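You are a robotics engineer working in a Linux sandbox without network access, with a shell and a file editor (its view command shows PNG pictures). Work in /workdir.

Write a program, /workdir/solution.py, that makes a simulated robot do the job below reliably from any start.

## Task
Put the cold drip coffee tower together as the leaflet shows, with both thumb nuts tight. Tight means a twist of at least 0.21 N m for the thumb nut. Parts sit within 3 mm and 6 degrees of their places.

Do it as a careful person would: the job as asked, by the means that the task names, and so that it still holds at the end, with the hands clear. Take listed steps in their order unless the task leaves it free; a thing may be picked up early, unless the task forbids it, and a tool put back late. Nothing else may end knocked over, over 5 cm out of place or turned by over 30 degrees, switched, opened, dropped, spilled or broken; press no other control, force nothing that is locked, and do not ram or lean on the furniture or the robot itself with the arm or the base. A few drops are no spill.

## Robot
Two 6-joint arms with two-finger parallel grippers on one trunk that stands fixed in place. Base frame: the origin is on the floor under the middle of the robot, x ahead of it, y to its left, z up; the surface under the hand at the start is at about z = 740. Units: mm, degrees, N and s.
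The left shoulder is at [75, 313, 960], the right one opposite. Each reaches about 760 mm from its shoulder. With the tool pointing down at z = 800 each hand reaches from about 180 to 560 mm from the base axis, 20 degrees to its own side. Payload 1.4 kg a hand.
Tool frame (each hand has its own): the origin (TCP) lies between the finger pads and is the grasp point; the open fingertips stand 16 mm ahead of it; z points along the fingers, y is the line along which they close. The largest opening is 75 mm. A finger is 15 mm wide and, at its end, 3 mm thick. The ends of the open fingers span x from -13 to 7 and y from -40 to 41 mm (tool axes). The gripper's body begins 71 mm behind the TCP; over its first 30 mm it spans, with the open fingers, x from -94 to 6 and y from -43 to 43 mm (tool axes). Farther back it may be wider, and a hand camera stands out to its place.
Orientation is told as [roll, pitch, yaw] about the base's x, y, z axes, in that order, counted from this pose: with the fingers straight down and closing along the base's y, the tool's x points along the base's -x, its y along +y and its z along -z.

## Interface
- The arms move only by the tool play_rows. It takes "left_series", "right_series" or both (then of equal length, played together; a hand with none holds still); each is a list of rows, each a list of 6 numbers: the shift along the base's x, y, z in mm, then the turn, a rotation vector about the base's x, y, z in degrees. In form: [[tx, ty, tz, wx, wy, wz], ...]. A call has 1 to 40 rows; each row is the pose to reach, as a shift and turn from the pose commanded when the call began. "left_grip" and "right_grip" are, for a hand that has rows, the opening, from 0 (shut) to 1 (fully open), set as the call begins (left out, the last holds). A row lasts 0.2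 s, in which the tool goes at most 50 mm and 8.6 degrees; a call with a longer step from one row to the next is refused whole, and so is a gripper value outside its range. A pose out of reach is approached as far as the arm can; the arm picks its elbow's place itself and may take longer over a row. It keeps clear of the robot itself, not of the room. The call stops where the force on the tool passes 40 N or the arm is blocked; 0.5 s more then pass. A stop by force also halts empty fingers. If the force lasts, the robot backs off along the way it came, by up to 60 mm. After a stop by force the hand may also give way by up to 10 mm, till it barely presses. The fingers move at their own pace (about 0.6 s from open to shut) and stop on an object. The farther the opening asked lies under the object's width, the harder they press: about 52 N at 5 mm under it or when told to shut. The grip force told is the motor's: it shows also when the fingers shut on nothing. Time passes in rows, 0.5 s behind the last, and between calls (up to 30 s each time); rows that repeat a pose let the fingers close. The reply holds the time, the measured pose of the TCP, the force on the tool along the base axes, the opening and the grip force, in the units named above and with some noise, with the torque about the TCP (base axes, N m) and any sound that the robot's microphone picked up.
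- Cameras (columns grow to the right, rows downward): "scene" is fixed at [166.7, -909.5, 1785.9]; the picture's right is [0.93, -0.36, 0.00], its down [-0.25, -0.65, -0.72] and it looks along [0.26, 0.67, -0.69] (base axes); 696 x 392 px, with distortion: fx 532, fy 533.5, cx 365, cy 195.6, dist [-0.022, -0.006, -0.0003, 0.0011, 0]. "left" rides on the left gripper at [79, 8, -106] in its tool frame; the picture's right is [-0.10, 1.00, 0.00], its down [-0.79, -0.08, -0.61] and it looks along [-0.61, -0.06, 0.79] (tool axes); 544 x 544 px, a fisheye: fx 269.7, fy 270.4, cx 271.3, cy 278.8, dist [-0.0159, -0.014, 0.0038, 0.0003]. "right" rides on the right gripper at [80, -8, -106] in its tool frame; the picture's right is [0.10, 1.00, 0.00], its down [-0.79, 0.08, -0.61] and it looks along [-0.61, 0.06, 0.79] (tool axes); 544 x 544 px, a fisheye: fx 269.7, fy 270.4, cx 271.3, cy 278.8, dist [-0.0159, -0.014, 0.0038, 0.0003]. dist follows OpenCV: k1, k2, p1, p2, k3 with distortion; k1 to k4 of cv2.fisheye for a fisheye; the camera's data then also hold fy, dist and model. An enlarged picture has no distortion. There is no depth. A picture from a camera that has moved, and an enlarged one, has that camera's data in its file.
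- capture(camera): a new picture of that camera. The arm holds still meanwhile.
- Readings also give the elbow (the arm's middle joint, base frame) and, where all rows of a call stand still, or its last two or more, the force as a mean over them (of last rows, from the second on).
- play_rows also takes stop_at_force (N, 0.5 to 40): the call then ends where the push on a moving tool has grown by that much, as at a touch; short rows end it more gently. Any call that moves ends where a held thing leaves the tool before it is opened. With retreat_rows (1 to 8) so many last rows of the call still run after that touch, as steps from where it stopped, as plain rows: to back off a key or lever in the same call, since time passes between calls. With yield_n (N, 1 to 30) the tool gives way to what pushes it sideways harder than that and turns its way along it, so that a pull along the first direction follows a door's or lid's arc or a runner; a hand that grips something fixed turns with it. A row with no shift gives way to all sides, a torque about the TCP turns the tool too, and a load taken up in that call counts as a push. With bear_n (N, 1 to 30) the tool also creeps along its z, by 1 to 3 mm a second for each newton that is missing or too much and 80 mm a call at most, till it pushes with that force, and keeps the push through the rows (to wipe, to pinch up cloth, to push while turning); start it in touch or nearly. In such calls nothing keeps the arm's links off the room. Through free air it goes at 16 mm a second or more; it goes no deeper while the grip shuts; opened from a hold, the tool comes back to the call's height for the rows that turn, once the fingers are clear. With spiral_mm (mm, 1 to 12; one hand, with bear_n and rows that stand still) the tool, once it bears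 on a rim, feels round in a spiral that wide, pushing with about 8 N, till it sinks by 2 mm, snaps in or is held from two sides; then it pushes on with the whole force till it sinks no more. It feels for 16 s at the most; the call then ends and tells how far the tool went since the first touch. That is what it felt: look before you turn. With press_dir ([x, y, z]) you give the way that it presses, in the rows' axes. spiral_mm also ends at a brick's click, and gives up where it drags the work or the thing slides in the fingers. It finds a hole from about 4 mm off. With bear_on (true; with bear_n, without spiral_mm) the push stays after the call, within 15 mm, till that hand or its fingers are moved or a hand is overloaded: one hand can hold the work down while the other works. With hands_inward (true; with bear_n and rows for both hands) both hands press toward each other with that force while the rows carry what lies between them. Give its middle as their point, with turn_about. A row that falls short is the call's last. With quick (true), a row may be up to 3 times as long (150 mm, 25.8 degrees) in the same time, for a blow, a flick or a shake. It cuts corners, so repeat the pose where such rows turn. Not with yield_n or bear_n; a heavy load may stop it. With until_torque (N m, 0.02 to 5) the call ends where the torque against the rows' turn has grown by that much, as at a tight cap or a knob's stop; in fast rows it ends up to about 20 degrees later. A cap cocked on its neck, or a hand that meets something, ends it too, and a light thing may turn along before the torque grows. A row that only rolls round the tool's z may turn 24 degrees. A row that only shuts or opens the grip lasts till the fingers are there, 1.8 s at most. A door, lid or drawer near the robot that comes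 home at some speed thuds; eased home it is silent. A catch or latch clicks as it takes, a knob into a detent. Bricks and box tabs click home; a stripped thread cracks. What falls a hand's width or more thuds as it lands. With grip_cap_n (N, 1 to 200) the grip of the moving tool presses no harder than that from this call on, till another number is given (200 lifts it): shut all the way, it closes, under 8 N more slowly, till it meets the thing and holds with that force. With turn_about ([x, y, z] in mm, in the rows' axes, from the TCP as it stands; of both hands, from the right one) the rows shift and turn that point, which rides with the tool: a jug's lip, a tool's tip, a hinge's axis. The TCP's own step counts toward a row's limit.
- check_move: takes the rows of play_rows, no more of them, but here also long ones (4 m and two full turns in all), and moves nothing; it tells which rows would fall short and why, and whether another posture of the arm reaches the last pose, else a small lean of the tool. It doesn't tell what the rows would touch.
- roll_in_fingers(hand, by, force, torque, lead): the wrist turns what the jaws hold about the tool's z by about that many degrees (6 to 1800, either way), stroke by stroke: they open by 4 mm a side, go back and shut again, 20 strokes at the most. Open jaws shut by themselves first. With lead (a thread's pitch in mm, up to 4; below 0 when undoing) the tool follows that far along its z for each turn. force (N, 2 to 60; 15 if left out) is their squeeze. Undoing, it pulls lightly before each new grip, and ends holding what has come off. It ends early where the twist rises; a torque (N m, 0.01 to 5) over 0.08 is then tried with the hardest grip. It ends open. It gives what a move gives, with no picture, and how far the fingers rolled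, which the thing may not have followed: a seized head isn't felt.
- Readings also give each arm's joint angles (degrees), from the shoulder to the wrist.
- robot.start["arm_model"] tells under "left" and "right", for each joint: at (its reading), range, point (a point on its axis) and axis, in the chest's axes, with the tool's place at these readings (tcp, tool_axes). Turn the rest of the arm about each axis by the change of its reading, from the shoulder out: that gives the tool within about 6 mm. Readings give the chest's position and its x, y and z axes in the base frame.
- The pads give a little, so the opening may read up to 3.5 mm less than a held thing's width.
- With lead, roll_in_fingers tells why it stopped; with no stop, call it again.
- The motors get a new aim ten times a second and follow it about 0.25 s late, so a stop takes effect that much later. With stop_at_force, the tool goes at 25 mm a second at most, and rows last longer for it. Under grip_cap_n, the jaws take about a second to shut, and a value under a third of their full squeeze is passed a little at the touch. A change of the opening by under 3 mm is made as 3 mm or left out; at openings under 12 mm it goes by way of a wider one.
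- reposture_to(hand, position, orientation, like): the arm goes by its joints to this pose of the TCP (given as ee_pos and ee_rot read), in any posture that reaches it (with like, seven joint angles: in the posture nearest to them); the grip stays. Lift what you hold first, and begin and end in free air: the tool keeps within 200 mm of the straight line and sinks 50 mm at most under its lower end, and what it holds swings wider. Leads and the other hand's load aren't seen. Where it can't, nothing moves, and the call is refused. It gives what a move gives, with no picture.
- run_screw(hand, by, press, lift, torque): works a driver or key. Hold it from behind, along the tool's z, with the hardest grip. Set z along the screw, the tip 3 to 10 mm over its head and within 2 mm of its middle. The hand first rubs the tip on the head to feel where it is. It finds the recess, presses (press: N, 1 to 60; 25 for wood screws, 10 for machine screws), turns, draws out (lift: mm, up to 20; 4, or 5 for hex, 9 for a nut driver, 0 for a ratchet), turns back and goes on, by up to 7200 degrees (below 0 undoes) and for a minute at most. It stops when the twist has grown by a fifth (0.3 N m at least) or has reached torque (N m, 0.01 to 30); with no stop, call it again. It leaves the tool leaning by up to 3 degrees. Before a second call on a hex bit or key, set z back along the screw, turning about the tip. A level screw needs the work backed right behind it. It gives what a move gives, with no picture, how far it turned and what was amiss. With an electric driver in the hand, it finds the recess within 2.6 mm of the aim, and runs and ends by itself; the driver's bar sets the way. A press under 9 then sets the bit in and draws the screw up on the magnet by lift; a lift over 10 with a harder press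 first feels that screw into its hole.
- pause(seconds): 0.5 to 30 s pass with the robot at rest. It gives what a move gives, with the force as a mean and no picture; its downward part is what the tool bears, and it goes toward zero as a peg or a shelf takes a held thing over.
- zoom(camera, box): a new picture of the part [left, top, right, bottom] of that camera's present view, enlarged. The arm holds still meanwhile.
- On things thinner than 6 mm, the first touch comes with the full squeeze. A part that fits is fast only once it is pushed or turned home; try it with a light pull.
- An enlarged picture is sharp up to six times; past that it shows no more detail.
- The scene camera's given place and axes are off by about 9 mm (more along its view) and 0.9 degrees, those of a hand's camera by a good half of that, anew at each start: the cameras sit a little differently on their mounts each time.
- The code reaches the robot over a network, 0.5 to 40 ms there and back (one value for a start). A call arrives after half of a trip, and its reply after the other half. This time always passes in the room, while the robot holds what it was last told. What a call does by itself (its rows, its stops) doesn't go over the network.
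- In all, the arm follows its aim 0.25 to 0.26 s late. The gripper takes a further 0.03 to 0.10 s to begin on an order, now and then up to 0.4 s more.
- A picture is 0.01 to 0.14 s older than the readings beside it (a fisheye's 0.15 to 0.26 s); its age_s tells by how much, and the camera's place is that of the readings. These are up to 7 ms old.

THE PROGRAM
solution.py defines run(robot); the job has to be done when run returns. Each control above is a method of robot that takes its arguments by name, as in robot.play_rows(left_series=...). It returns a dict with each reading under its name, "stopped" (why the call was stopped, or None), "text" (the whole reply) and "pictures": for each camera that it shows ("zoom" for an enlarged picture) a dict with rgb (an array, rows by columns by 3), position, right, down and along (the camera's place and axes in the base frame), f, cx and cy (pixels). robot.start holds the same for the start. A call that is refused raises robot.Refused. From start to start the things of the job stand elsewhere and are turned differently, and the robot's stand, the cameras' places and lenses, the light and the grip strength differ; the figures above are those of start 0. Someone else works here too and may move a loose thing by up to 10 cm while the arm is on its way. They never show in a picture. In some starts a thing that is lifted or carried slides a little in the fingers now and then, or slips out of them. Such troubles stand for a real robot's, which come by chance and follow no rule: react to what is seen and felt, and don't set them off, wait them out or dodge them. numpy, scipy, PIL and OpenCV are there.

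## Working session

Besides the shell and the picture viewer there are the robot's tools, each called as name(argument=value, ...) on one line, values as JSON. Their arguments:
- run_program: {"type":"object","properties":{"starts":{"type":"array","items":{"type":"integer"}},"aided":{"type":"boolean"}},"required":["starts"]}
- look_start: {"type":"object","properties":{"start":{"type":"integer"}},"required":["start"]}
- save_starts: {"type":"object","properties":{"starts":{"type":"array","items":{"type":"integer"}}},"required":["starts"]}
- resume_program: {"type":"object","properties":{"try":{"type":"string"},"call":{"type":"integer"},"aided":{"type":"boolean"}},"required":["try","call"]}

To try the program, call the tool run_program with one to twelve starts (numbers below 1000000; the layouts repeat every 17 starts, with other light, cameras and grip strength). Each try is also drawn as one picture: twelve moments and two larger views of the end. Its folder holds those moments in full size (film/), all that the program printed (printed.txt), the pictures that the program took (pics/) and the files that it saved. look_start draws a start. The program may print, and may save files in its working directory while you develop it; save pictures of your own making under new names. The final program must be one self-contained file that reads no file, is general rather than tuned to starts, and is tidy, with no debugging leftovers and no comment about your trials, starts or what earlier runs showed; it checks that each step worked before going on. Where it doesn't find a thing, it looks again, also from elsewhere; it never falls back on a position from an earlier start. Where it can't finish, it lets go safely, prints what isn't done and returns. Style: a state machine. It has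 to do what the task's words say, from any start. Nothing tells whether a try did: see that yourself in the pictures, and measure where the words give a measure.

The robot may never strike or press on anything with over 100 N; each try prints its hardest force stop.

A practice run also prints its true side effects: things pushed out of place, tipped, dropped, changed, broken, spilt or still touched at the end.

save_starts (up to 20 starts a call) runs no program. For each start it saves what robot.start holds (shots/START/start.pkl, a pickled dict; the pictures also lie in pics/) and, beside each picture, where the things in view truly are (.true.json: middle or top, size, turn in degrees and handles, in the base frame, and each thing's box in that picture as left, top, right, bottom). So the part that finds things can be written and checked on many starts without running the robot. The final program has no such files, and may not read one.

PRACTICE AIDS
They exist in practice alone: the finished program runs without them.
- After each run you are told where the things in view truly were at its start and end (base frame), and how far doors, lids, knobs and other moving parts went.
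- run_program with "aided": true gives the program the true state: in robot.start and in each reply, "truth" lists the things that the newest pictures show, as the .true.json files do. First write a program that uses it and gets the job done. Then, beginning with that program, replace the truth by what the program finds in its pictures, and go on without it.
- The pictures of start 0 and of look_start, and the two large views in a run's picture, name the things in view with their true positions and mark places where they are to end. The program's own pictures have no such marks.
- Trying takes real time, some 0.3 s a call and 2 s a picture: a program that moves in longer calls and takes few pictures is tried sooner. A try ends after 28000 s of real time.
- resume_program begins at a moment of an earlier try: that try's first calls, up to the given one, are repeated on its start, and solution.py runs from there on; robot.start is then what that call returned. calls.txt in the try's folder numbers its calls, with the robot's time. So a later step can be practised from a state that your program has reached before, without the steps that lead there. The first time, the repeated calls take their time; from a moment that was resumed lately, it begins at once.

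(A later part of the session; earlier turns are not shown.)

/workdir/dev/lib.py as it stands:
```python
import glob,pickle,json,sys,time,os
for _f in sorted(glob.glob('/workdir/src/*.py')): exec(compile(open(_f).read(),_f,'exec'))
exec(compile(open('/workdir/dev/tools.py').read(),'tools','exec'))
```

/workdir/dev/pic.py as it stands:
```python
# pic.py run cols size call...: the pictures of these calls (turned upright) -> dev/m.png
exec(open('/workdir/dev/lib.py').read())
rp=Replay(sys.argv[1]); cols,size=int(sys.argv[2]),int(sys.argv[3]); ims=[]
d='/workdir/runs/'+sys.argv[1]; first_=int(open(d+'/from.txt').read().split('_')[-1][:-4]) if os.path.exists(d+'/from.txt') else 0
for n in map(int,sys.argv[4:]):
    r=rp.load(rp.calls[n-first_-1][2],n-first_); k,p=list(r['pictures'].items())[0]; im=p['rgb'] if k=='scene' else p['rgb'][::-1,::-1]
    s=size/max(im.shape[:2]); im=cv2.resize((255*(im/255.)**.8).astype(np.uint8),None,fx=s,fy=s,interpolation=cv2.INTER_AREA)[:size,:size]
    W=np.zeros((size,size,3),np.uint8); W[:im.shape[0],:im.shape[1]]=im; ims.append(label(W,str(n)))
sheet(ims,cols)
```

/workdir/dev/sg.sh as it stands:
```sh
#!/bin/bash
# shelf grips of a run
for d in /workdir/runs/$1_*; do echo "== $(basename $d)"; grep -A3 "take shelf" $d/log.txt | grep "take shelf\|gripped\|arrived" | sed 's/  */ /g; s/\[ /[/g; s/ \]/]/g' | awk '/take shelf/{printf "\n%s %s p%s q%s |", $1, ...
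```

```bash
cd /workdir && export OMP_NUM_THREADS=1 OPENBLAS_NUM_THREADS=1; cat dev/mv.py; for r in runs/03[3-9]_* runs/040_*; do n=$(basename $r); for c in $(grep -B8 'check shelf' $r/log.txt | grep seated | sed 's/^\[\([0-9]*\) .*/\1/'); do echo -n "$n "; python3 dev/mv.py $n $c $((c+2)) | sed 's/dq \[[^]]*\]//; s/cmd \[[^]]*\]//' | tr -s ' ' | awk 'NR==1{printf "%s ",$NF} NR>1{printf "%s | ",$0}'; echo; done; done 2>&1 | cut -c1-230
```

```text
exec(open('dev/lib.py').read())
st,calls=pickle.load(open(f'runs/{sys.argv[1]}/calls.pkl','rb')); lo,hi=int(sys.argv[2]),int(sys.argv[3])
def rd(r,h): a,b,c=r[h+'_ee_rot']; return pose(facing(c,-b,a),r[h+'_ee_pos'])
last={h:rd(st,h) for h in('left','right')}; np.set_printoptions(precision=1)
for i,(n,k,r) in enumerate(calls,1):
    if isinstance(r,str) or 'left_ee_pos' not in r: continue
    for h in last:
        now=rd(r,h)
        if (h+'_series' in k or k.get('hand')==h) and lo<=i<=hi:
            S=np.array([60,300 if h=='left' else -300,960.]); rows=k.get(h+'_series',[[0]*6]); aim=nudged(last[h],rows[-1])
            print(i,h[0],len(rows),'cmd',np.array(rows[-1])[:3],'miss',difference(now,aim),'dq',joints_for(now,S)-joints_for(aim,S),'F',np.array(r[h+'_force']),r[h+'_opening'],r.get('stopped') or '')
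        last[h]=now
033_start1 28.9 464 l 2 miss [ 0. -1.7 -1.8 -0.3 -0.4 -0.2] F [-0.8 0.4 0.7] 12.9  | 465 l 5 miss [-1.3 0.5 -6.6 0.9 0.9 0. ] F [ 0.1 0.2 -1.3] 12.9  | 
033_start6 26.4 499 l 2 miss [-0.8 -0.2 -3.4 -0.1 0.3 0.4] F [-0.1 1.1 1. ] 12.5  | 500 l 5 miss [-0.7 0.7 -4.1 0.4 0.3 -0.3] F [ 0. -0.5 -0.7] 12.5  | 
036_start1 28.1 485 l 2 miss [ 0. -1.6 -2.4 -0.4 0.4 0.1] F [ 1.4 -2.3 0.8] 12.6  | 486 l 5 miss [-0.4 2.3 -5.3 0.6 0.4 0. ] F [-1.3 2.4 -0.5] 12.6  | 
036_start1 26.3 907 l 2 miss [-0.9 -0.7 -4.9 0.2 0.6 -0.1] F [-0.6 0.3 0.3] 12.9  | 908 l 5 miss [ 0.4 -0.4 -2.9 0. 0. -0.1] F [ 2.3 -2. 0.6] 12.9  | 
036_start3 27.0 615 l 2 miss [-0.3 0.2 -4.1 0.2 0.2 -0. ] F [-0.3 0.5 0.5] 13.4  | 616 l 5 miss [-0.7 -0. -4.4 0.7 0.4 -0.1] F [ 1.1 -0.3 -0.5] 13.4  | 
036_start3 28.0 986 l 2 miss [-0.9 -0.1 -2.6 0. 0.2 0. ] F [-0.2 0.6 1. ] 13.4  | 987 l 5 miss [-0.8 -1.3 -4.3 -0.1 0.5 0.1] F [-0.2 0.1 -1.3] 13.4  | 
036_start6 26.4 523 l 2 miss [ 0.2 -1.3 0.3 -0.2 -0.1 -0.1] F [ 0.7 -0.2 2.1] 13.2  | 524 l 5 miss [-1.8 2.8 -9.8 1. 1. 0.2] F [ 0.8 -0.1 -0.6] 13.2  | 
037_start0 25.5 497 l 2 miss [ 0.2 0.2 -0.3 0. 0.2 0.1] F [-2. 0.5 1.7] 13.0  | 498 l 5 miss [-0.8 0.8 -8.2 0.4 0.3 -0.1] F [ 0.3 0.2 -1.5] 13.0  | 
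037_start0 26.3 916 l 2 miss [-0.5 -1. -0.9 -0.2 0. -0. ] F [-0.2 0. 0.4] 13.3  | 917 l 5 miss [-0.3 -0.6 -6.4 0.5 0.5 -0.2] F [-1.1 1.6 -1.5] 13.3  | 
037_start10 27.7 726 l 2 miss [ 0. -0.1 -3.9 0.2 0.1 -0. ] F [ 0.2 -0.1 1.2] 13.7  | 727 l 5 miss [-1.2 1.6 -4.6 0.5 0.5 0. ] F [-0.1 -0.4 -1.4] 13.7  | 
037_start13 27.4 509 l 2 miss [-1.4 0.1 -4.3 -0.2 0.1 0.1] F [ 0.5 -0.3 1.2] 12.5  | 510 l 5 miss [-1.1 1.3 -6.6 1.1 0.7 -0.2] F [ 0.1 -0.3 -0.9] 12.5  | 
037_start13 28.4 876 l 2 miss [ 0.3 -0.3 0.1 -0.3 0.1 -0. ] F [0. 0.7 1.2] 13.5  | 877 l 5 miss [ 0.3 0.8 -4.6 0.5 0.4 0.1] F [-0.6 1.8 -1.9] 13.5  | 
037_start2 27.8 508 l 2 miss [-1.8 0.4 -2.8 0.3 0.3 0.2] F [ 0.2 0. -0.3] 12.7  | 509 l 5 miss [-0.7 1. -4.1 0.3 0.3 0.1] F [ 0.5 0.1 -0.2] 12.7  | 
037_start4 25.8 500 l 2 miss [-1.2 0.9 -3.5 0. 0.2 -0. ] F [ 0.8 -0.5 1.2] 13.3  | 501 l 5 miss [ 0.4 1.2 -5.9 0.5 0.4 0. ] F [ 0.9 -1. -0.8] 13.3  | 
037_start4 27.4 884 l 2 miss [-0.5 -0.1 -4.2 0.2 0.2 0.1] F [ 0.1 -1. -0.1] 13.3  | 885 l 5 miss [ 0.6 0.3 -4.8 0.4 0.4 0.2] F [-0.2 0.6 -0.2] 13.3  | 
037_start5 29.2 514 l 2 miss [-0.6 0.5 -3.1 -0.3 0.2 0.1] F [-0.9 0. 0.6] 13.1  | 515 l 5 miss [-0.3 0.5 -5.5 0.6 0.4 0.2] F [-0.1 -0.5 -0.4] 13.1  | 
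037_start5 25.1 960 l 2 miss [ 1.1 0.9 -0.2 0. 0. 0. ] F [ 0.3 -0.2 0.2] 12.7  | 961 l 5 miss [-1. -0.3 -4.7 0.4 0.3 0.2] F [ 0.7 0.2 -0.7] 12.7  | 
037_start8 27.0 772 l 2 miss [-0.4 1.1 -3.6 0.4 0.3 0.2] F [-0.3 1. -0.2] 13.0  | 773 l 5 miss [-0.6 0.1 -6. 0.1 0.1 -0.2] F [ 0.3 -0.3 -1.8] 13.0  | 
037_start8 26.2 1370 l 2 miss [ 0.1 0.1 -1.1 0.1 0.2 0.2] F [-0.6 1.3 0.3] 12.8  | 1371 l 5 miss [-0.2 0.9 -6.7 0.6 0. -0.1] F [ 0.2 0.6 -0.9] 12.8  | 
grep: runs/038_start0/log.txt: No such file or directory
039_start36 27.7 553 l 2 miss [ 0.9 0. -1.9 -0.1 0.2 0.3] F [0.3 0.2 0.6] 13.2  | 554 l 5 miss [-0.7 1.8 -6.5 0.9 0.3 0. ] F [-0.1 0. -0.3] 13.2  | 
039_start41 28.1 616 l 2 miss [-0.9 2.5 -6.2 0.7 0.7 0.1] F [-0.8 0.6 -1.1] 13.3  | 617 l 5 miss [ 0.5 1.3 -5. -0. 0. 0. ] F [-0.6 -0.8 -0.4] 13.3  | 
039_start42 28.6 578 l 2 miss [-0.1 0.7 -2.1 0.3 0.1 -0. ] F [-0.4 0.3 1.2] 13.3  | 579 l 5 miss [-1.2 1.2 -5.7 0.3 0.5 0.1] F [ 0.5 -0.9 -1.3] 13.3  | 
039_start43 29.8 1128 l 2 miss [-0.5 1. -4.1 0.3 0.2 -0. ] F [-0.3 0.6 0.5] 13.3  | 1129 l 5 miss [ 0.7 1.1 -6. 0.3 0.6 0.2] F [ 0.9 -3. -0.8] 13.3  | 
039_start44 29.7 916 l 2 miss [-0.2 -0.8 -2.6 -0.5 0.2 -0.1] F [-1.5 0.1 1.9] 13.0  | 917 l 5 miss [ 0.7 0.5 -5.6 1. 0.5 -0.1] F [ 1.1 -1.7 0. ] 13.0  | 
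039_start44 25.3 1394 l 2 miss [-0.3 -0.5 -2.3 -0.1 0.4 0. ] F [-1.3 0.5 0.4] 12.8  | 1395 l 5 miss [-0.1 0.8 -6. 0.4 0.2 0.2] F [ 0. -0.7 -1.1] 12.8  | 
039_start46 26.4 569 l 2 miss [-1.2 0.6 -4. 0.2 0.1 0.3] F [-3.9 5.3 -1. ] 12.9  | 570 l 5 miss [ 0.6 -0.4 -2.9 0.2 0.4 -0.4] F [ 0.2 1.4 -0.2] 12.9  | 
039_start46 30.6 1158 l 2 miss [-0.9 -0.2 -5.4 0.4 0.7 -0. ] F [ 0.4 -0.8 0.1] 13.5  | 1159 l 5 miss [-0.5 -0.8 -1.8 0.1 0.1 0.1] F [-0.8 0.4 -1.3] 13.5  | 
040_start35 27.6 528 l 2 miss [-2.7 0.8 -6.3 0.2 0.9 0.1] F [-0.6 0. -0.1] 12.7  | 529 l 5 miss [ 1.1 -0.3 -3. 0.1 -0. -0.1] F [-0.1 0.4 -1.7] 12.7  | 
040_start35 29.4 966 l 2 miss [-1. 0.3 -6. 0.4 0.8 0. ] F [-0.8 -1.1 1.3] 12.7  | 967 l 5 miss [-0.1 0.7 -3.1 0.2 0.2 -0.1] F [-0.6 -0.1 0.2] 12.7  | 
040_start45 29.8 513 l 2 miss [-0.5 -0.7 -4.8 -0.2 0.2 -0.2] F [0.3 0. 0.2] 13.3  | 514 l 5 miss [-0.8 0.3 -4.4 0.6 0.4 0.3] F [ 1. 0.9 -1.5] 13.3  | 
040_start45 29.2 850 l 2 miss [ 0.7 -1.7 0.3 -0.2 -0.3 -0. ] F [ 0.8 -0.4 0.3] 13.3  | 851 l 5 miss [-0.2 0.8 -2.4 0.3 0.4 -0. ] F [-4.9 2.9 -3. ] 13.3  | 
040_start48 27.7 531 l 2 miss [ 0. 1. -2.7 0. 0.3 0.1] F [-0.5 -0.2 0. ] 12.9  | 532 l 5 miss [-0.8 0.9 -3.7 0.3 -0. 0.1] F [-0.1 -0.1 -0.9] 12.9  | 
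040_start48 27.4 901 r 2 miss [-0.9 -0.5 -6.9 -0.5 0.4 0.1] F [-0.9 -0.2 0.1] 12.5  | 902 r 5 miss [-0.5 0.2 -2.3 -0.3 0.2 -0.1] F [ 0. -0.6 -0.7] 12.5  | 
040_start49 26.6 518 l 2 miss [ 0.2 -1.5 0.3 -0.3 -0.1 -0.1] F [ 0.1 -0.7 1.6] 12.5  | 519 l 5 miss [-1.6 2. -8.7 0.8 0.7 -0.1] F [-0.1 0.7 -1.1] 12.5  | 
040_start49 30.0 990 l 2 miss [ 0.4 1. -2.1 0.1 0. 0.3] F [-1. -0.9 0.4] 12.9  | 991 l 5 miss [-0.2 0.3 -4.6 0.3 0.5 -0.1] F [-0.9 2. -0.7] 12.9  | 
040_start50 29.8 679 l 2 miss [-0.9 -4.6 0. -1.5 0.3 -0.8] F [ 0.4 -0.5 2.6] 13.0  | 680 l 5 miss [ -1. 5.5 -19.8 2.5 0.9 0.5] F [-2.4 2.3 -6.3] 13.0  | 
040_start59 28.6 667 l 2 miss [ 0.2 0.2 0.1 -0. -0. 0.1] F [-0.4 1.4 1.5] 12.5  | 668 l 5 miss [-0.9 2.8 -8.2 0.4 0.7 0.2] F [-0.2 0.3 -0.7] 12.5  | 
040_start59 27.4 1254 l 2 miss [-0.7 -0.3 -4.1 0.3 0.4 0.2] F [-0.7 1. -0.2] 13.0  | 1255 l 5 miss [ 0.9 0.2 -3.6 -0.1 0.6 -0.2] F [ 0.1 1.1 -1.1] 13.0  | 
```

```bash
cd /workdir && sed -n 1,95p src/55_grips*; sed -n '/^class Arm/,/^class Calib/p' src/40_arm*
```

```text
# ----------------------------------------------------------------------------------------------
# Grips, and choosing one that suits both the place where a thing is and where it is to go.
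# ----------------------------------------------------------------------------------------------

Grip = namedtuple("Grip", "name pose width opening retreat cost")
Goal = namedtuple("Goal", "pose lift arms grips cost then", defaults=(40.0, None, None, 0.0, None))
Move = namedtuple("Move", "cost arm grip take put goal")
HOOK_OPENING = 34.0


def grip_at(shape, point, course, pitch, width, cost, ahead=10.0, spare=22.0):
    """A grip with the shape's point between the pads, so far ahead of the tool's origin.

    Its retreat is the shift, in the tool's axes, that takes the open fingers clear of the thing.
    """
    tool = pose(facing(course, pitch), point) @ shift(0, 0, -ahead)
    x, y, z = apply(inverse(tool), shape.skin).T
    between = (x > -25) & (x < 10) & (np.abs(y) < width / 2 + 1)
    return Grip((pitch, ahead, width), tool, width, min(width + spare, FULL_OPENING),
                UP * (z[between].min() - FINGER_TIP - 6), cost)


def grip_in_hole(course, pitch):
    """The fingertips spread in the middle hole of a shelf."""
    axes = facing(course, pitch)
    corners = np.array([[6, 0, FINGER_TIP], [-5, 0, FINGER_TIP]]) @ axes.T
    forward = hinge(course, 2)[:, 0]
    tool = pose(axes, -corners[0] + UP * 2.5
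                + forward * np.interp(pitch, [0, 20, 45, 60], [-9, -4.5, 1.5, 6]))
    return Grip((course, pitch), tool, 26.5, 13.0, axes.T @ UP * 22, ((pitch - 17) / 14) ** 2)


def hook(course, pitch, roll):
    """The hand lies on its side, and its lower finger dips into the middle hole of a shelf."""
    axes = facing(course, pitch) @ hinge(roll, 2)
    corners = grid([-5, 6], np.array([-1, 1]) * (HOOK_OPENING / 2 + 3), [FINGER_TIP]) @ axes.T
    tool = pose(axes, -corners[corners[:, 2].argmin()] + UP * 3.5 - 4 * hinge(course, 2)[:, 0])
    return Grip((pitch, roll), tool, HOOK_OPENING, HOOK_OPENING, axes.T @ UP * 20, pitch / 5)


def grips_across(shape, height, width, pitches, best, ahead=10.0, cost=0.0):
    """Grips across a round thing, without those in which it would touch the hand's body."""
    grips = [grip_at(shape, UP * height, 0, pitch, width, cost + min(abs(pitch - best) / 30, 2), ahead)
             for pitch in pitches]
    return [grip for grip in grips if apply(inverse(grip.pose), shape.skin)[:, 2].min() > -41
            or shape is SLEEVE]


GRIPS = {
    SLEEVE: (grips_across(SLEEVE, 68, 20, range(0, 81, 8), 56, 3)
             + grips_across(SLEEVE, 68, 20, np.r_[-120:-50:15, 40:121:10], 56, 11, 1.5)),
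    CARAFE: (grips_across(CARAFE, 46, 56, range(-30, 61, 10), 30, 5)
             + grips_across(CARAFE, 32, 56, np.r_[-120:-40:15, 60:226:15], 30, 4)),
    CUP: (grips_across(CUP, 42, 52, range(-30, 111, 10), 35, 5)
          + grips_across(CUP, 38, 52, np.r_[-120:-40:15, 120:226:15], 35, 5)
          + grips_across(CUP, 7, 37, range(100, 131, 5), 35, 9, 2.0)),
    TANK: (grips_across(TANK, 56, 56, range(-30, 101, 10), 45, 5)
           + grips_across(TANK, 40, 56, np.r_[-120:-40:15, 105:226:15], 45, 6)
           + grips_across(TANK, 7, 37, range(120, 146, 5), 45, 9, 6.0)),
    SIEVE: (grips_across(SIEVE, 42, 14, range(-30, 61, 10), 30, 9)
            + grips_across(SIEVE, 40, 14, np.r_[-135:-40:15, 45:136:15], 30, 13, 1.0)),
    LID: (grips_across(LID, 24, 18, range(-20, 71, 10), 45)
          + grips_across(LID, 9.5, 57.5, range(-165, 181, 15), 30, 11, 2.0)),
    NUT: (grips_across(NUT, 11, 27.5, [10, 25, 40, -35, -20, -5, 46, 55], 25)
          + grips_across(NUT, 9, 27.5, range(75, 316, 15), 15, 12)),
    SHELF: [grip_in_hole(*row) for row in grid(range(0, 180, 15), [12, 22, 30, 36, 42, 46])],
}

# The tilts at which a thing may be set down on its way, what that costs, and how it then rests.
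RESTS = {
    SLEEVE: [(90, 1, 90), (0, 6, 0)],
    CARAFE: [(0, 0, 0), (15, 3, 0), (90, 3, 90), (105, 5, 90)],
    CUP: [(0, 0, 0), (70, 2, 70), (102, 5, 70)],
    TANK: [(0, 0, 0), (90, 3, 90)],
    SIEVE: [(0, 0, 0), (30, 3, 0), (109, 3, 109)],
    LID: [(0, 0, 0), (35, 3, 0), (70, 5, 0), (145, 3, 145)],
    NUT: [(0, 0, 0), (15, 2, 0), (90, 3, 90), (105, 5, 90)],
    SHELF: [(0, 0, 0)],
}


@lru_cache(maxsize=None)
def turns_of(shape):
    """The turns that leave a shape as it is."""
    turns = spin(np.arange(0, 360, 10 if shape.round else 180))
    if shape is SLEEVE:
        return np.vstack([turns, turns @ nudged(np.eye(4), [0, 0, 0, 180, 0, 0], shape.middle)])
    return turns


def looking(tool, grip):
    """The pose from which the hand has a last look before it takes this grip."""
    return raised(drawn_back(tool @ shift(grip.retreat), 10), 15)


class Arm:
    """One arm. Poses are where the tool truly is; the readings are corrected by self.errors."""

    def __init__(self, robot, name):
        self.robot, self.name, self.side = robot, name, 1 if name == "left" else -1
        self.stand = np.array([60.0, 300.0 * self.side, 960.0])
        self.errors = USUAL_ERRORS.copy()
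        self.joints, self.slack = None, np.zeros(6)
        self.held, self.twin, self.squeezing = None, None, False
        self.claims = []  # poses that the hand is about to pass, for the other arm to keep clear of
        self.read(robot.start)
        self.aim = self.reading
        self.mount = inverse(self.reading) @ Picture(robot.start["pictures"][name]).told

    def note(self, reading):
        """Keeps a reading of the tool's pose, and which way each joint took up its play last."""
        joints = joints_for(reading, self.stand)
        if self.joints is not None:
            self.slack = np.clip(self.slack + (joints - self.joints) / 0.15, -1, 1)
        self.reading, self.joints = reading, joints

    def read(self, reply):
        roll, pitch, yaw = reply[self.name + "_ee_rot"]
        self.note(pose(facing(yaw, -pitch, roll), reply[self.name + "_ee_pos"]))
        self.opening = reply[self.name + "_opening"]
        self.force, self.moment = (np.array(reply[self.name + key]) for key in ("_force", "_moment"))
        self.stopped = reply.get("stopped") or f"{self.name} hand out of reach" in reply["text"]
        return reply

    def joint_errors(self, joints, slack, errors):
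        points, _ = links(joints, np.zeros(3))
        levers = np.stack([norm((points[3] - p)[..., :2]) for p in points[:3]], -1)
        sag = errors[..., SAG] * (levers / [300, 250, 74] - 1)
        return errors[..., OFFSET] + errors[..., PLAY] * slack + sag @ np.eye(6)[1:4]

    def true_pose(self, joints, slack=0.0, errors=None):
        errors = self.errors if errors is None else errors
        return tool_pose(joints + self.joint_errors(joints, slack, errors),
                         self.stand + errors[..., STAND])

    def true_mount(self, errors=None):
        return nudged(self.mount, (self.errors if errors is None else errors)[..., MOUNT])

    def solve(self, tool, slack=0.0):
        """The joint readings at which the tool truly has this pose."""
        joints = joints_for(tool, self.stand + self.errors[STAND])
        return joints - self.joint_errors(joints, slack, self.errors)

    @property
    def tool(self):
        return self.true_pose(self.joints, self.slack)

    @property
    def lag(self):
        """How far the command lies beyond the tool: the soft joints' answer to a load or a touch."""
        return difference(self.aim, self.reading)

    @property
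    def has_hold(self):
        return -7 < self.opening - self.held.grip.width < 6

    def rows_to(self, aims):
        """The rows for these poses. Their turns go on smoothly past half a turn."""
        rows = difference(aims, self.aim)
        for before, row in zip(rows[:, 3:], rows[1:, 3:]):
            if norm(row - before) > 200:
                row -= 360 * unit(row)
        return rows.round(3)

    def play(self, aims, opening=None, **options):
        """Commands these poses, one a row. Tells whether the call ran to its end.

        A stop is a setback unless the options ask for one.
        """
        if opening is not None:
            options[self.name + "_grip"] = float(np.clip(opening / FULL_OPENING, 0, 1))
            self.squeezing = opening == 0
        for done in range(0, len(aims), 40):
            rows = self.rows_to(aims[done:done + 40])
            self.read(self.robot.play_rows(**{self.name + "_series": rows.tolist()}, **options))
            self.aim = self.reading if self.stopped else nudged(self.aim, rows[-1])
            if self.held and not self.has_hold:
                raise Setback(f"the {self.held.shape.name} has slipped out of the fingers")
            if self.stopped and "until_torque" in options:
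                return False
            if self.stopped:
                raise Setback(f"the {self.name} hand was stopped")
            if norm(self.lag[:3]) > MOST_LAG:
                raise Setback(f"the {self.name} hand is held back")
        return True

    def may_play(self, aims):
        rows = self.rows_to(aims[::len(aims) // 40 + 1]).tolist()
        return "fall short" not in self.robot.check_move(**{self.name + "_series": rows})["text"]

    def follow(self, path, pace=1.0, lag=None, **options):
        return self.play(self.aims_along(path, pace, lag), **options)

    def aims_along(self, path, pace=1.0, lag=None):
        """The rows for a dense run of joint readings, keeping the lag or changing it to lag."""
        path = np.vstack([self.joints, path])
        poses = tool_pose(path, self.stand)
        lags = np.hstack([np.tile(self.lag[:3], (len(path), 1)),
                          poses[:, :3, :3] @ (self.lag[3:] @ self.reading[:3, :3])])
        if lag is not None:
            lags += np.linspace(0, 1, len(path))[:, None] * (lag - lags)
        poses = nudged(poses, lags)
        steps = difference(poses[1:], poses[:-1])
        cost = np.max([norm(steps[:, :3]) / 42, norm(steps[:, 3:]) / 7.5,
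                       np.abs(np.diff(path, axis=0)).max(1) / 9], 0)
        done = np.r_[0, np.cumsum(cost + 1e-6)] / pace
        count = int(done[-1] + 3) if done[-1] > 0.5 else 1
        speed = np.minimum(np.minimum(np.arange(count) + 1, count - np.arange(count)), 3)
        times = np.r_[np.cumsum(speed), speed.sum()] * done[-1] / speed.sum()
        at = np.interp(times, done, np.arange(len(path)))
        before = np.minimum(at.astype(int), len(path) - 2)
        return nudged(poses[before], steps[before] * (at - before)[:, None])

    def line(self, goal, start=None):
        """The joint readings along a straight way."""
        start = self.tool if start is None else start
        step = difference(goal, start)
        count = int(max(norm(step[:3]) / 8, norm(step[3:]) / 3)) + 1
        poses = blend(start, goal, np.arange(1, count + 1) / count)
        moved = self.solve(poses) - self.solve(start)
        return self.solve(poses, np.clip(self.slack + moved / 0.15, -1, 1))

    def slide(self, goal, pace=0.5, **options):
        return self.follow(self.line(goal), pace, **options)

    def settle(self, goal, tolerance, tries=4):
        """Goes to a pose and makes up for what the soft joints leave of the way; height counts less.

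        Where it meets something, it stays without pressing. The lag is counted anew from there.
        """
        free = self.lag
        for _ in range(tries):
            if norm(difference(goal, self.tool) * [1, 1, 0.3, 1, 1, 1]) < tolerance:
                break
            self.slide(goal, 0.35)
            if norm((self.lag - free)[:3]) > TOUCHING_LAG:
                log('touching', self.lag - free, difference(goal, self.tool))
                self.slide(raised(self.tool, 1), 0.35, lag=free)
                break
        self.aim = self.reading

    def grip(self, opening, **options):
        self.play(np.array([self.aim] * 2), opening, **options)


class Calibration:
```

```bash
cd /workdir && export OMP_NUM_THREADS=1 OPENBLAS_NUM_THREADS=1; python3 dev/mv.py 040_start50 725 729;python3 dev/mv.py 040_start50 760 767; python3 dev/mv.py 040_start50 798 823; python3 dev/pic.py 040_start50 3 520 724 759 797 807 808 831; bash dev/sg.sh 040 | cut -c1-200
```

```text
725 l 5 cmd [  7.4  -4.  -27.4] miss [-0.9  1.1 -0.7 -0.2  0.   0.2] dq [ 0.2 -0.3  0.8 -0.5  0.2 -0.1] F [-1.3  0.3  0.6] 13.3 
726 l 5 cmd [  1.   -1.2 -21.5] miss [ 0.6 -0.5  1.2  0.  -0.   0.1] dq [-0.1  0.1 -0.4  0.3 -0.1 -0.2] F [-0.9  0.4  0.8] 13.3 
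727 l 2 cmd [0. 0. 0.] miss [ 6.6  0.9  4.6  0.8 -1.8 -0.1] dq [-0.1 -0.2 -0.2 -1.1 -1.   0.6] F [-8.7  0.6  1.4] 32.1 
728 l 2 cmd [0. 0. 0.] miss [-5.6 -2.1 -5.4 -0.8  1.4  0.1] dq [-0.   0.3  0.3  0.6  0.8 -0.7] F [-1.9  0.2 -1. ] 12.8 
729 l 6 cmd [-3.5  1.1 46.2] miss [-1.9  0.1 -5.9  0.1  0.5 -0. ] dq [-0.   0.4  0.5 -0.4  0.  -0. ] F [ 2.9 -0.3 -0.2] 12.8 
760 l 5 cmd [  3.9  -4.  -23.2] miss [-0.8 -0.1  2.8  0.   0.1 -0. ] dq [-0.  -0.3 -0.   0.5  0.  -0. ] F [-2.3  1.2  0.1] 14.5 
761 l 5 cmd [  1.7   4.  -24.7] miss [ 0.9 -2.6  1.6 -0.  -0.4 -0.2] dq [-0.2 -0.1 -0.1 -0.2 -0.1 -0. ] F [-6.   1.1  1.2] 14.5 
762 l 2 cmd [-0.9  3.  -1.6] miss [-0.7 -1.  -1.4  0.   0.1  0.2] dq [-0.1  0.2 -0.1  0.1 -0.2 -0.3] F [ 0.8  0.4 -0.2] 14.5 
763 l 2 cmd [1. 1. 2.] miss [-0.3  1.3 -1.8  0.1  0.2  0.2] dq [ 0.1  0.3 -0.2  0.1 -0.1 -0. ] F [-1.7  0.6  0.2] 14.5 
764 l 2 cmd [ 0.1 -2.1  1.9] miss [-1.   1.6 -3.1  0.   0.3 -0.1] dq [ 0.2  0.2  0.3 -0.2  0.2  0.2] F [-9.6  1.9  1.4] 14.5 
765 l 2 cmd [ 1.3 -1.5  3.5] miss [ 2.9  0.   3.1 -0.2 -0.4 -0.2] dq [ 0.1  0.1 -0.7  0.1  0.2  0.2] F [1.  0.7 0.2] 14.5 
766 l 2 cmd [0. 0. 0.] miss [ 1.7 -1.1  4.1 -0.2 -0.6 -0.1] dq [-0.  -0.5  0.3 -0.4  0.1 -0. ] F [-2.9  0.1  0.9] 75.0 
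767 l 2 cmd [0. 0. 0.] miss [-2.2  0.9 -2.4  0.1  0.6  0.1] dq [ 0.1  0.2  0.1  0.4  0.1 -0. ] F [-3.   0.9  0.2] 12.2 
798 l 5 cmd [  4.2  -2.5 -25.4] miss [ 0.5 -0.3  3.9 -0.  -0.1  0.1] dq [-0.  -0.3 -0.3  0.5 -0.1 -0.1] F [0.6 0.  0. ] 14.7 
799 l 5 cmd [ -0.6   4.  -25.7] miss [-0.1 -1.1  2.2  0.2 -0.2  0.1] dq [-0.2 -0.3  0.2 -0.  -0.3 -0.1] F [-0.8 -0.4  1.4] 14.7 
800 l 2 cmd [ 0.4  1.5 -2.1] miss [-0.5  0.8 -1.  -0.2  0.   0. ] dq [ 0.1 -0.1  0.4 -0.3  0.2 -0. ] F [-0.7 -0.6  0.1] 14.7 
801 l 2 cmd [0. 0. 0.] miss [ 1.7 -0.2  0.3 -0.2 -0.2 -0.2] dq [ 0.1  0.2 -0.3 -0.2  0.3  0.2] F [-1.5 -0.1 -0.3] 25.3 
802 l 7 cmd [ 0.1 -0.  43.1] miss [ -6.1  -1.7 -12.4   0.4   1.6  -0.1] dq [-0.3  1.   0.4  0.2 -0.2 -0.2] F [ 3.5 -0.3 -1.3] 25.5 
804 l 15 cmd [-309.1 -159.6  209.2] miss [ 3.6  4.   3.   0.3 -0.2  0.1] dq [ 0.8 -0.1 -0.6  0.6  0.1  0.8] F [ 0.9 -2.  -0.2] 25.6 
806 r 9 cmd [31.9 66.5 73.2] miss [-0.3 -2.1  0.9 -0.3  0.3 -0.1] dq [-0.5  0.1 -0.6  1.1 -0.2 -0.4] F [ 0.6  0.4 -0.1] 75.0 
815 l 2 cmd [-0.  0. -0.] miss [ 0.7  1.5  0.4 -0.2 -0.   0.2] dq [ 0.3 -0.3  0.3 -0.2  0.1  0. ] F [ 1.9 -3.8  1.8] 25.8 
816 r 2 cmd [-0. -0. -0.] miss [ 0.  0.  0.  0. -0.  0.] dq [-0. -0. -0. -0. -0.  0.] F [-0.9  0.2  0.2] 75.0 
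818 r 14 cmd [ 125.4 -202.8  -29.7] miss [-0.2  2.1  0.2  0.1 -0.4  0.2] dq [ 0.3 -0.5  0.5 -0.5 -0.1  0.1] F [-0.5  0.8 -0.3] 75.0 
820 l 11 cmd [ 52.5 309.1  10.8] miss [ 2.1 -1.6  2.7 -0.2 -0.5  0.2] dq [-0.2  0.  -0.5 -0.   0.1 -0.4] F [ 2.2 -0.3 -0.1] 75.0 
822 l 2 cmd [0. 0. 0.] miss [-0.1  0.  -0.1  0.   0.   0.1] dq [-0.  -0.   0.1 -0.  -0.  -0.1] F [ 0.  -0.5 -0.8] 13.0 
823 l 5 cmd [ 5.8 -0.3 20.8] miss [-0.9  0.1  2.1 -0.  -0.3 -0. ] dq [ 0.1 -0.3 -0.1  0.2  0.1  0.1] F [-0.3  1.  -1.7] 13.0 
== 040_start35

[452 left p22.0 q0.82 |  arrived [-0.1 0.3 0.1 -0.1 0.1 0.]  gripped 26.4 [0.5 0.1 0.2 -0.2 -0. -0.]
[846 left p49.0 q0.8 |  arrived [0.2 -0.8 -0.2 -0.1 0.1 -0.]
[878 left p30.0 q0.85 |  arrived [0.4 -0.1 1.8 0.1 -0. 0.1]  gripped 29.1 [1.7 -0. 2.2 0. -0.6 0.]
== 040_start45

[461 left p22.0 q0.81 |  arrived [-1. -0.4 0.1 -0.2 0.1 -0.]  gripped 29.8 [0.8 -0.4 -0.2 -0.5 -0.1 -0.2]
[792 left p30.0 q0.8 |  arrived [0.3 -0.6 1.9 0. -0. 0.1]  gripped 29.1 [0.4 -0.5 0.4 0. -0.1 0.1]
== 040_start48

[463 left p22.0 q0.86 |  arrived [0.2 0.7 0.8 0.2 -0.1 -0.1]  gripped 27.4 [0.4 0.6 0.6 0.1 -0. -0.1]
[824 right p37.0 q0.83 |  arrived [-1. 0.5 -2.6 -0.1 0.2 0.1]
[859 right p30.0 q0.83 |  arrived [0.1 0.1 -0.2 -0. 0.1 0.2]  gripped 25.8 [1. -0.3 0. 0.1 0.1 -0.2]
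== 040_start49

[438 left p22.0 q0.82 |  arrived [-0.2 -0.7 0.6 -0.1 -0. -0.1]  gripped 25.5 [-1. -0.8 -0. 0. 0.2 -0.]
[915 left p30.0 q0.86 |  arrived [-1.9 -0.6 -2.8 -0.1 0.2 -0.2]  gripped 30.0 [-0.3 -0.1 -0.7 -0. 0. 0.]
== 040_start50

[590 left p22.0 q0.85 |  arrived [0. 0.5 -0.4 -0.1 0.1 -0.1]  gripped 27.9 [0.1 -0.6 -0.3 -0. 0.1 -0.]
[697 left p22.0 q0.27 |
[724 left p30.0 q0.88 |  arrived [-0.4 0.5 -1. -0.1 -0. -0.1]  gripped 32.1 [6.3 0.9 3.9 0.8 -1.7 -0.1]
[759 left p30.0 q0.85 |  arrived [-2.9 0.2 -3.1 0.1 0.4 0.2]  gripped 75.0 [1.8 -0.7 4. -0.2 -0.6 -0.]
[797 left p36.0 q0.85 |  arrived [0.3 -0.9 0.9 0.2 0. -0.1]  gripped 25.3 [1.5 -0.2 0. -0.2 -0.2 -0.2]
== 040_start59

[591 left p22.0 q0.8 |  arrived [-0.6 0.7 -0.8 0.1 -0.2 0.1]  gripped 27.1 [-0.3 -0.2 -0.1 0.1 -0.1 0.3]
[1136 left p34.0 q0.71 |  arrived [-1.8 0.2 -1.7 -0. 0.6 -0.2]
[1171 left p30.0 q0.84 |  arrived [0.2 0.3 -0. 0.1 -0. 0.]  gripped 25.4 [1. -1.1 0.9 -0.1 -0.6 -0.3]
```

View /workdir/dev/m.png

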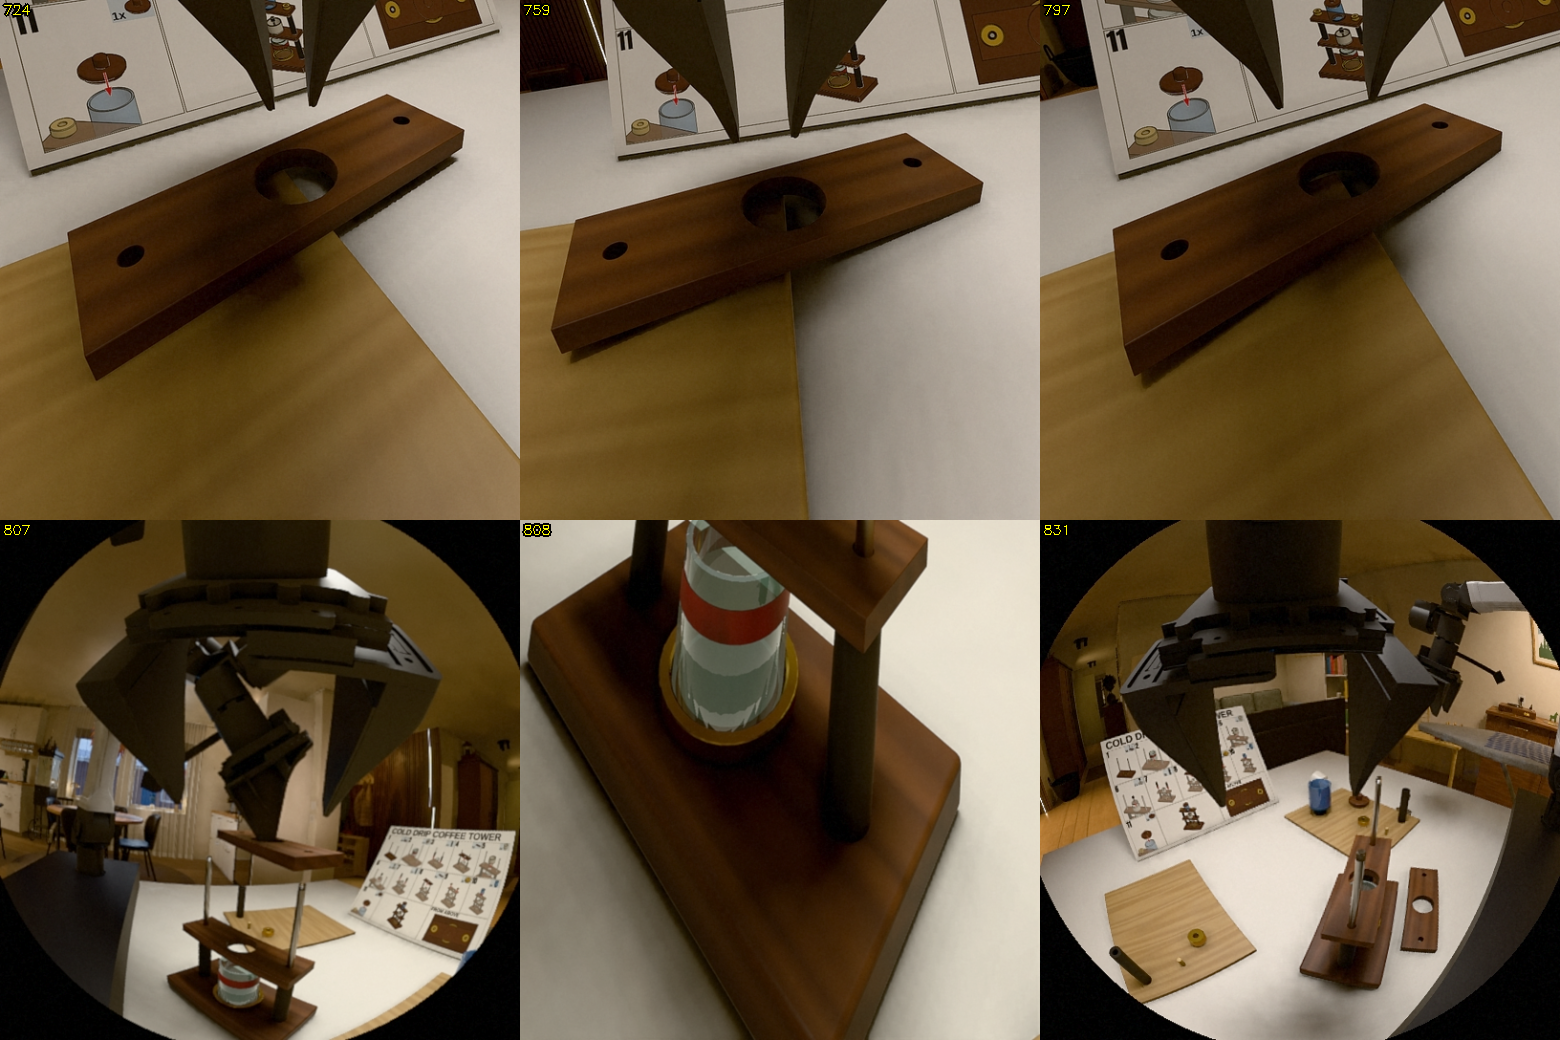

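```bash
cd /workdir && cat src/35_finder*
```

```text
# ----------------------------------------------------------------------------------------------
# Finding things: colour tells where to try a shape, and its edges decide.
# ----------------------------------------------------------------------------------------------

# Ranges of brightness, redness and yellowness, as logarithms and counted from the table's white.
COLOURS = {
    "black": [(-4.0, -1.3), (-0.1, 0.27), (-0.2, 1.6)],
    "walnut": [(-1.7, -0.42), (0.22, 0.56), (0.15, 1.5)],
    "brass": [(-1.2, 0.2), (-0.2, 0.19), (0.8, 3.0)],
    "tan": [(-0.75, 0.2), (0.06, 0.22), (0.2, 0.8)],
    "red": [(-1.5, 0.1), (0.58, 2.0), (-0.1, 2.0)],
    "blue": [(-2.3, 0.0), (-1.0, -0.06), (-1.2, -0.1)],
    "cream": [(-1.2, 0.3), (-0.03, 0.13), (-0.05, 0.3)],
}
COLOUR_AXES = np.float32([[1, 1, 0], [0, -1.18, 1], [0, 0.18, -1]])
COLOUR_SOFTNESS = np.array([0.07, 0.018, 0.04])
COVER = {CARAFE: 0.45, CUP: 0.7}  # how much less of their colour these show than other things
MAP_STEP = 3.0
MAP_X, MAP_Y = np.arange(160, 900, MAP_STEP), np.arange(-780, 660, MAP_STEP)
MAP = grid(MAP_X, MAP_Y, [TABLE + 4])
FARTHEST_THING = 790.0
GOOD_FIT = 0.5


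def resting_ways(shape, tipped):
    """Rotations in which a shape may be found: as it normally stands, or tipped."""
    if not shape.round:
        yaws = hinge(np.arange(0, 180, 5), 2)
        if not tipped:
            return yaws
        return np.vstack([yaws @ turn(tip) for tip in ([10, 0, 0], [-10, 0, 0], [90, 0, 0])])
    if not tipped:
        return np.eye(3)[None]
    ways = [hinge(180, 1)]
    for tilt in (22, 45, 68, 90, 112, 140):
        count = int(np.clip(shape.radius * np.sin(np.radians(tilt)) * 0.7, 10, 28))
        ways += list(hinge(np.arange(count) * 360 / count, 2) @ hinge(tilt, 1))
    return np.array(ways)


@lru_cache(maxsize=4000)
def rough_outline(shape, *eye):
    outline = shape.outline(np.array(eye) + 0.1)
    return Outline(*(column[::len(column) // 80 + 1].copy() for column in outline))


def table_white(view):
    """The colour of the bare table, which is the palest thing on it."""
    points = grid(spaced(200, 680, 15), np.clip(view.eye[1], -250, 250) + spaced(-300, 300, 15), [TABLE])
    colours = sample(view.whole.blurred(0.7), view.pixels(points[view.open_to(points, [])])[None])[0]
    return np.median(colours[colours[:, 2] >= np.percentile(colours[:, 2], 65)], 0)


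class Finder:
    """Searches one view for things that are not known yet."""

    def __init__(self, view, floor, known):
        self.view, self.floor, self.known = view, floor, list(known)
        self.tones = np.log((view.whole.blurred(0.7) + 6) / (table_white(view) + 6)) @ COLOUR_AXES
        self.map_pixels = view.pixels(MAP).astype(np.float32)
        self.unexplained = np.hstack([view.open_to(part, self.known) for part in np.array_split(MAP, 16)])
        self.colours = {}

    def colour(self, name):
        """How well each pixel suits the colour, from 0 to 1."""
        if name not in self.colours:
            low, high = np.transpose(COLOURS[name])
            inside = np.minimum(self.tones - low, high - self.tones) / COLOUR_SOFTNESS
            self.colours[name] = np.prod(0.5 + 0.5 * np.tanh(inside / 2), -1).astype(np.float32)
        return self.colours[name]

    def colour_share(self, shape, pixels):
        share = sample(self.colour(shape.colour), pixels)[..., 0].mean(-1)
        return np.minimum(share / (0.75 * COVER.get(shape, 1.0)), 1.0)

    def explain(self, shape, place):
        self.known.append((shape, place))
        self.unexplained &= ~self.view.behind(MAP, shape, place, 3.0)

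    def busy(self, mask, pixels):
        """Where edges run in all directions. They give away what is as pale as the table."""
        slopes = sample(self.view.whole.slopes(1.0), pixels)
        slopes *= (mask & (norm(slopes) > 0.27))[..., None]
        total, aligned = (cv2.GaussianBlur(a, (0, 0), 20 / MAP_STEP) for a in (norm(slopes), slopes))
        mixed = total - norm(aligned)
        return (mixed > np.maximum(0.75 * cv2.dilate(mixed, np.ones((25, 25))), 0.012)).astype(np.uint8)

    def patches(self, shape, near):
        """For each patch of the shape's colour, points of the table that it may be seen before."""
        size = (len(MAP_X), len(MAP_Y))
        pixels = self.map_pixels.reshape(size + (2,))
        mask = (sample(self.colour(shape.colour), pixels)[..., 0] > 0.45).astype(np.uint8)
        mask = cv2.morphologyEx(mask, cv2.MORPH_OPEN, np.ones((2, 2)))
        mask &= self.unexplained.reshape(size)
        if shape is CUP:
            mask = self.busy(mask, pixels)
        if near is not None:
            centre, radius = near
            sight = unit(MAP - self.view.eye)
            mask &= (norm(cross(sight, centre - self.view.eye)) < radius).reshape(size)
        hollow = norm(shape.core - shape.core.mean(0)).min()
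        disc = cv2.getStructuringElement(cv2.MORPH_ELLIPSE, (2 * int(hollow / MAP_STEP) + 3,) * 2)
        count, labels = cv2.connectedComponents(cv2.dilate(mask, disc))
        areas = np.bincount(labels[mask > 0], minlength=count) * MAP_STEP ** 2
        least = 0.15 * np.prod(np.sort(np.ptp(shape.core, axis=0) + 6)[1:]) * COVER.get(shape, 1.0) ** 2
        stride = 1 if shape.round else 2 if shape.radius < 130 else 3
        points = MAP.reshape(size + (3,))[::stride, ::stride]
        return [points[labels[::stride, ::stride] == label] for label in np.argsort(-areas)[:8]
                if areas[label] > least]

    def resting(self, shape, ways, seeds):
        """The poses in which the shape, turned in these ways, rests in front of the seeds."""
        eye, centre = self.view.eye, ways @ shape.core.mean(0)
        over = centre[:, 2] - (ways[:, 2] @ shape.skin.T).min(1)
        points = seeds + 0 * centre
        for _ in range(2):
            height = over + (TABLE if shape in (BOARD, BASE) else self.floor(points))
            points = eye + (seeds - eye) * ((height - eye[2]) / (TABLE + 4 - eye[2]))[:, None]
        return pose(ways, points - centre)

    def rough_guesses(self, shape, seeds, ways, blur):
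        """Slides the shape's picture over a few seeds. Gives merits, and their ways and seeds."""
        view, found = self.view, []
        middle = seeds[norm(seeds - seeds.mean(0)).argmin()]
        offsets = (view.pixels(seeds) - view.pixels(middle))[:, None]
        for way, place in zip(ways, self.resting(shape, ways, middle)):
            share = self.colour_share(shape, view.pixels(apply(place, shape.core)) + offsets)
            best = np.flatnonzero(share > max(0.35, 0.7 * share.max()))
            if len(best) and place[0, 3] < FARTHEST_THING + shape.radius:
                eye = (view.eye - place[:3, 3]) @ way
                if shape.round:
                    place, eye = place @ pose(hinge(heading(eye), 2)), [norm(eye[:2]), 0, eye[2]]
                outline = rough_outline(shape, *np.round(np.divide(eye, 50)) * 50)
                merit = (view.support(outline, view.to_camera @ place, blur, offsets[best])
                         * (0.3 + 0.7 * share[best]))
                found += [(merit[i], way, seeds[best[i]]) for i in np.argsort(-merit)[:3]]
        return found

    def guesses(self, shape, seeds, ways):
        """The likeliest poses of the shape, at rest, in front of these points of the table."""
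        blur = 1.0 if shape.round else 1.0 + shape.radius / 70
        parts = np.ceil((np.ptp(seeds, axis=0) + 1) / 75)
        cells = (seeds - seeds.min(0)) * parts // (np.ptp(seeds, axis=0) + 1) @ [1, 100, 0]
        rough = [guess for cell in np.unique(cells)
                 for guess in self.rough_guesses(shape, seeds[cells == cell], ways, blur)]
        if not rough:
            return []
        _, ways, seeds = map(np.array, zip(*sorted(rough, key=first)[:-90:-1]))
        steps = grid(*[np.array([-1, 0, 1]) * (1.5 + shape.radius / 40)] * 2, [0], [0], [0],
                     np.array([-1, 0, 1]) * (6 if shape.round else 2))
        found = []
        for place in distinct(shape, self.resting(shape, ways, seeds), 5, 16):
            places, support = self.view.match(shape, place, steps, blur)
            merit = support * (0.3 + 0.7 * self.colour_share(
                shape, self.view.pixels(apply(places, shape.core))))
            found.append((merit.max(), places[merit.argmax()]))
        return distinct(shape, [place for _, place in sorted(found, key=first)[::-1]], 7, 5)

    def merit(self, shape, fit):
        share = self.colour_share(shape, self.view.pixels(apply(fit.pose[None], shape.core)))[0]
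        return fit.quality * (0.5 + 0.5 * share) * min(1.0, 0.4 + fit.in_sight)

    def candidates(self, shape, near):
        """Fits that may be the shape. near is None, or a point and a distance to keep to."""
        view, found, tilt = self.view, [], np.degrees(12 / shape.radius)
        spread = within([25, 25, 3], [tilt, tilt, 20])
        for seeds in self.patches(shape, near):
            guesses = [guess for tipped in (False, True)[:1 + (shape is not BOARD)]
                       for guess in self.guesses(shape, seeds, resting_ways(shape, tipped))]
            fits = [view.fit(shape, guess, (shape.radius / 12 + 3, 5, 3, 2), guess, spread)
                    for guess in guesses]
            found += sorted(((self.merit(shape, fit), fit) for fit in fits), key=first)[-3:]
        return [(merit, fit.pose) for merit, fit in found if merit > 0.6 * GOOD_FIT]


class Search:
    """Looks for things in several views at once. A find has to hold in all that show it."""

    def __init__(self, views, floor, known):
        self.finders = [Finder(view, floor, known) for view in views]

    def judged(self, shape, place):
        """The merit of a place in all views, and the place that suits them best."""
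        seen, lean = [], 900 / shape.radius ** 1.3
        for finder in self.finders:
            view = finder.view
            if view.open_to(apply(place, shape.skin[::7])).mean() > 0.3:
                across = turn_onto(UP, unit(place[:3, 3] - view.eye)).T
                steps = grid(*[spaced(-8, 8, 2)] * 2, [0]) @ across
                places, support = view.match(shape, place, np.hstack([steps, 0 * steps]), 1.0)
                start = places[(support - norm(steps) / 400).argmax()]
                seen.append((finder, view.fit(shape, start, (4, 3), place, within(6, lean))))
        if not seen:
            return 0.0, place
        finders, fits = zip(*seen)
        views, merits, weights = [finder.view for finder in finders], [0.2], [0.15]
        place, last = fused(shape, views, fits).pose, []
        for finder, fit in seen:
            sight = apply(place, shape.middle) - finder.view.eye
            aside = difference(fit.pose, place, shape.middle)[:3]
            start = shift(aside - unit(sight) * dot(aside, unit(sight))) @ place
            last.append(finder.view.fit(shape, start, (3, 2, 1.3), start, within(2.5, lean / 3)))
            merits.append(finder.merit(shape, last[-1]) - (norm(start[:3, 3] - place[:3, 3]) / 25) ** 2)
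            weights.append((last[-1].in_sight * 400 / norm(sight)) ** 2)
        return np.average(merits, weights=weights), fused(shape, views, last).pose

    def find(self, shape, count=1, near=None):
        """Up to count finds of the shape, as merits and poses, the best first."""
        for finder in self.finders:
            finder.view.in_front = finder.known
        ranked = sorted((pair for finder in self.finders for pair in finder.candidates(shape, near)),
                        key=first, reverse=True)
        places = distinct(shape, [place for _, place in ranked], 5, 8 + 6 * count)
        found = []
        for merit, place in sorted((self.judged(shape, place) for place in places), key=first, reverse=True):
            if merit > (0.96 if shape is CUP else 0.72) * GOOD_FIT and len(found) < count and not any(
                    overlap(shape, place, *other) for other in self.finders[0].known):
                found.append((merit, place))
                for finder in self.finders:
                    finder.explain(shape, place)
        return found


def overlap(shape, place, other, other_place):
    """Whether two things would fill the same room."""
    inside = other.distance(apply(inverse(other_place) @ place, shape.skin))
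    return (inside < 1).mean() > 0.3 or norm(apply(place, shape.middle) - apply(other_place, other.middle)) < 18


def apart(shape, place, other):
    """How far a shape is from one pose in the other, turns that leave it the same aside."""
    if shape.round:
        ends = np.array([[0, 0, 0], [0, 0, shape.height]])
        lean = np.radians(angle_between(place[:3, 2], other[:3, 2])) * shape.radius * 0.7
        return max(norm(apply(place, ends) - apply(other, ends)).max(), lean)
    corner = shape.boxes[0][1]
    ends = np.array([corner, corner * [1, -1, 1]])
    return min(norm(apply(place, ends) - apply(other @ spin(a), ends)).max() for a in (0, 180))


def distinct(shape, places, distance, count):
    """The first few of the places that are apart from each other."""
    chosen = []
    for place in places:
        if len(chosen) < count and all(apart(shape, place, other) > distance for other in chosen):
            chosen.append(place)
    return chosen


def nearest_turn(shape, place, like):
    """The same place for the shape, turned about its axis to lie as near to `like` as can be."""
    own = place[:3, :3].T @ like[:3, :3]
    angle = np.degrees(np.arctan2(own[1, 0] - own[0, 1], own[0, 0] + own[1, 1]))
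    return place @ spin(angle if shape.round else 180 * round(angle / 180))
```

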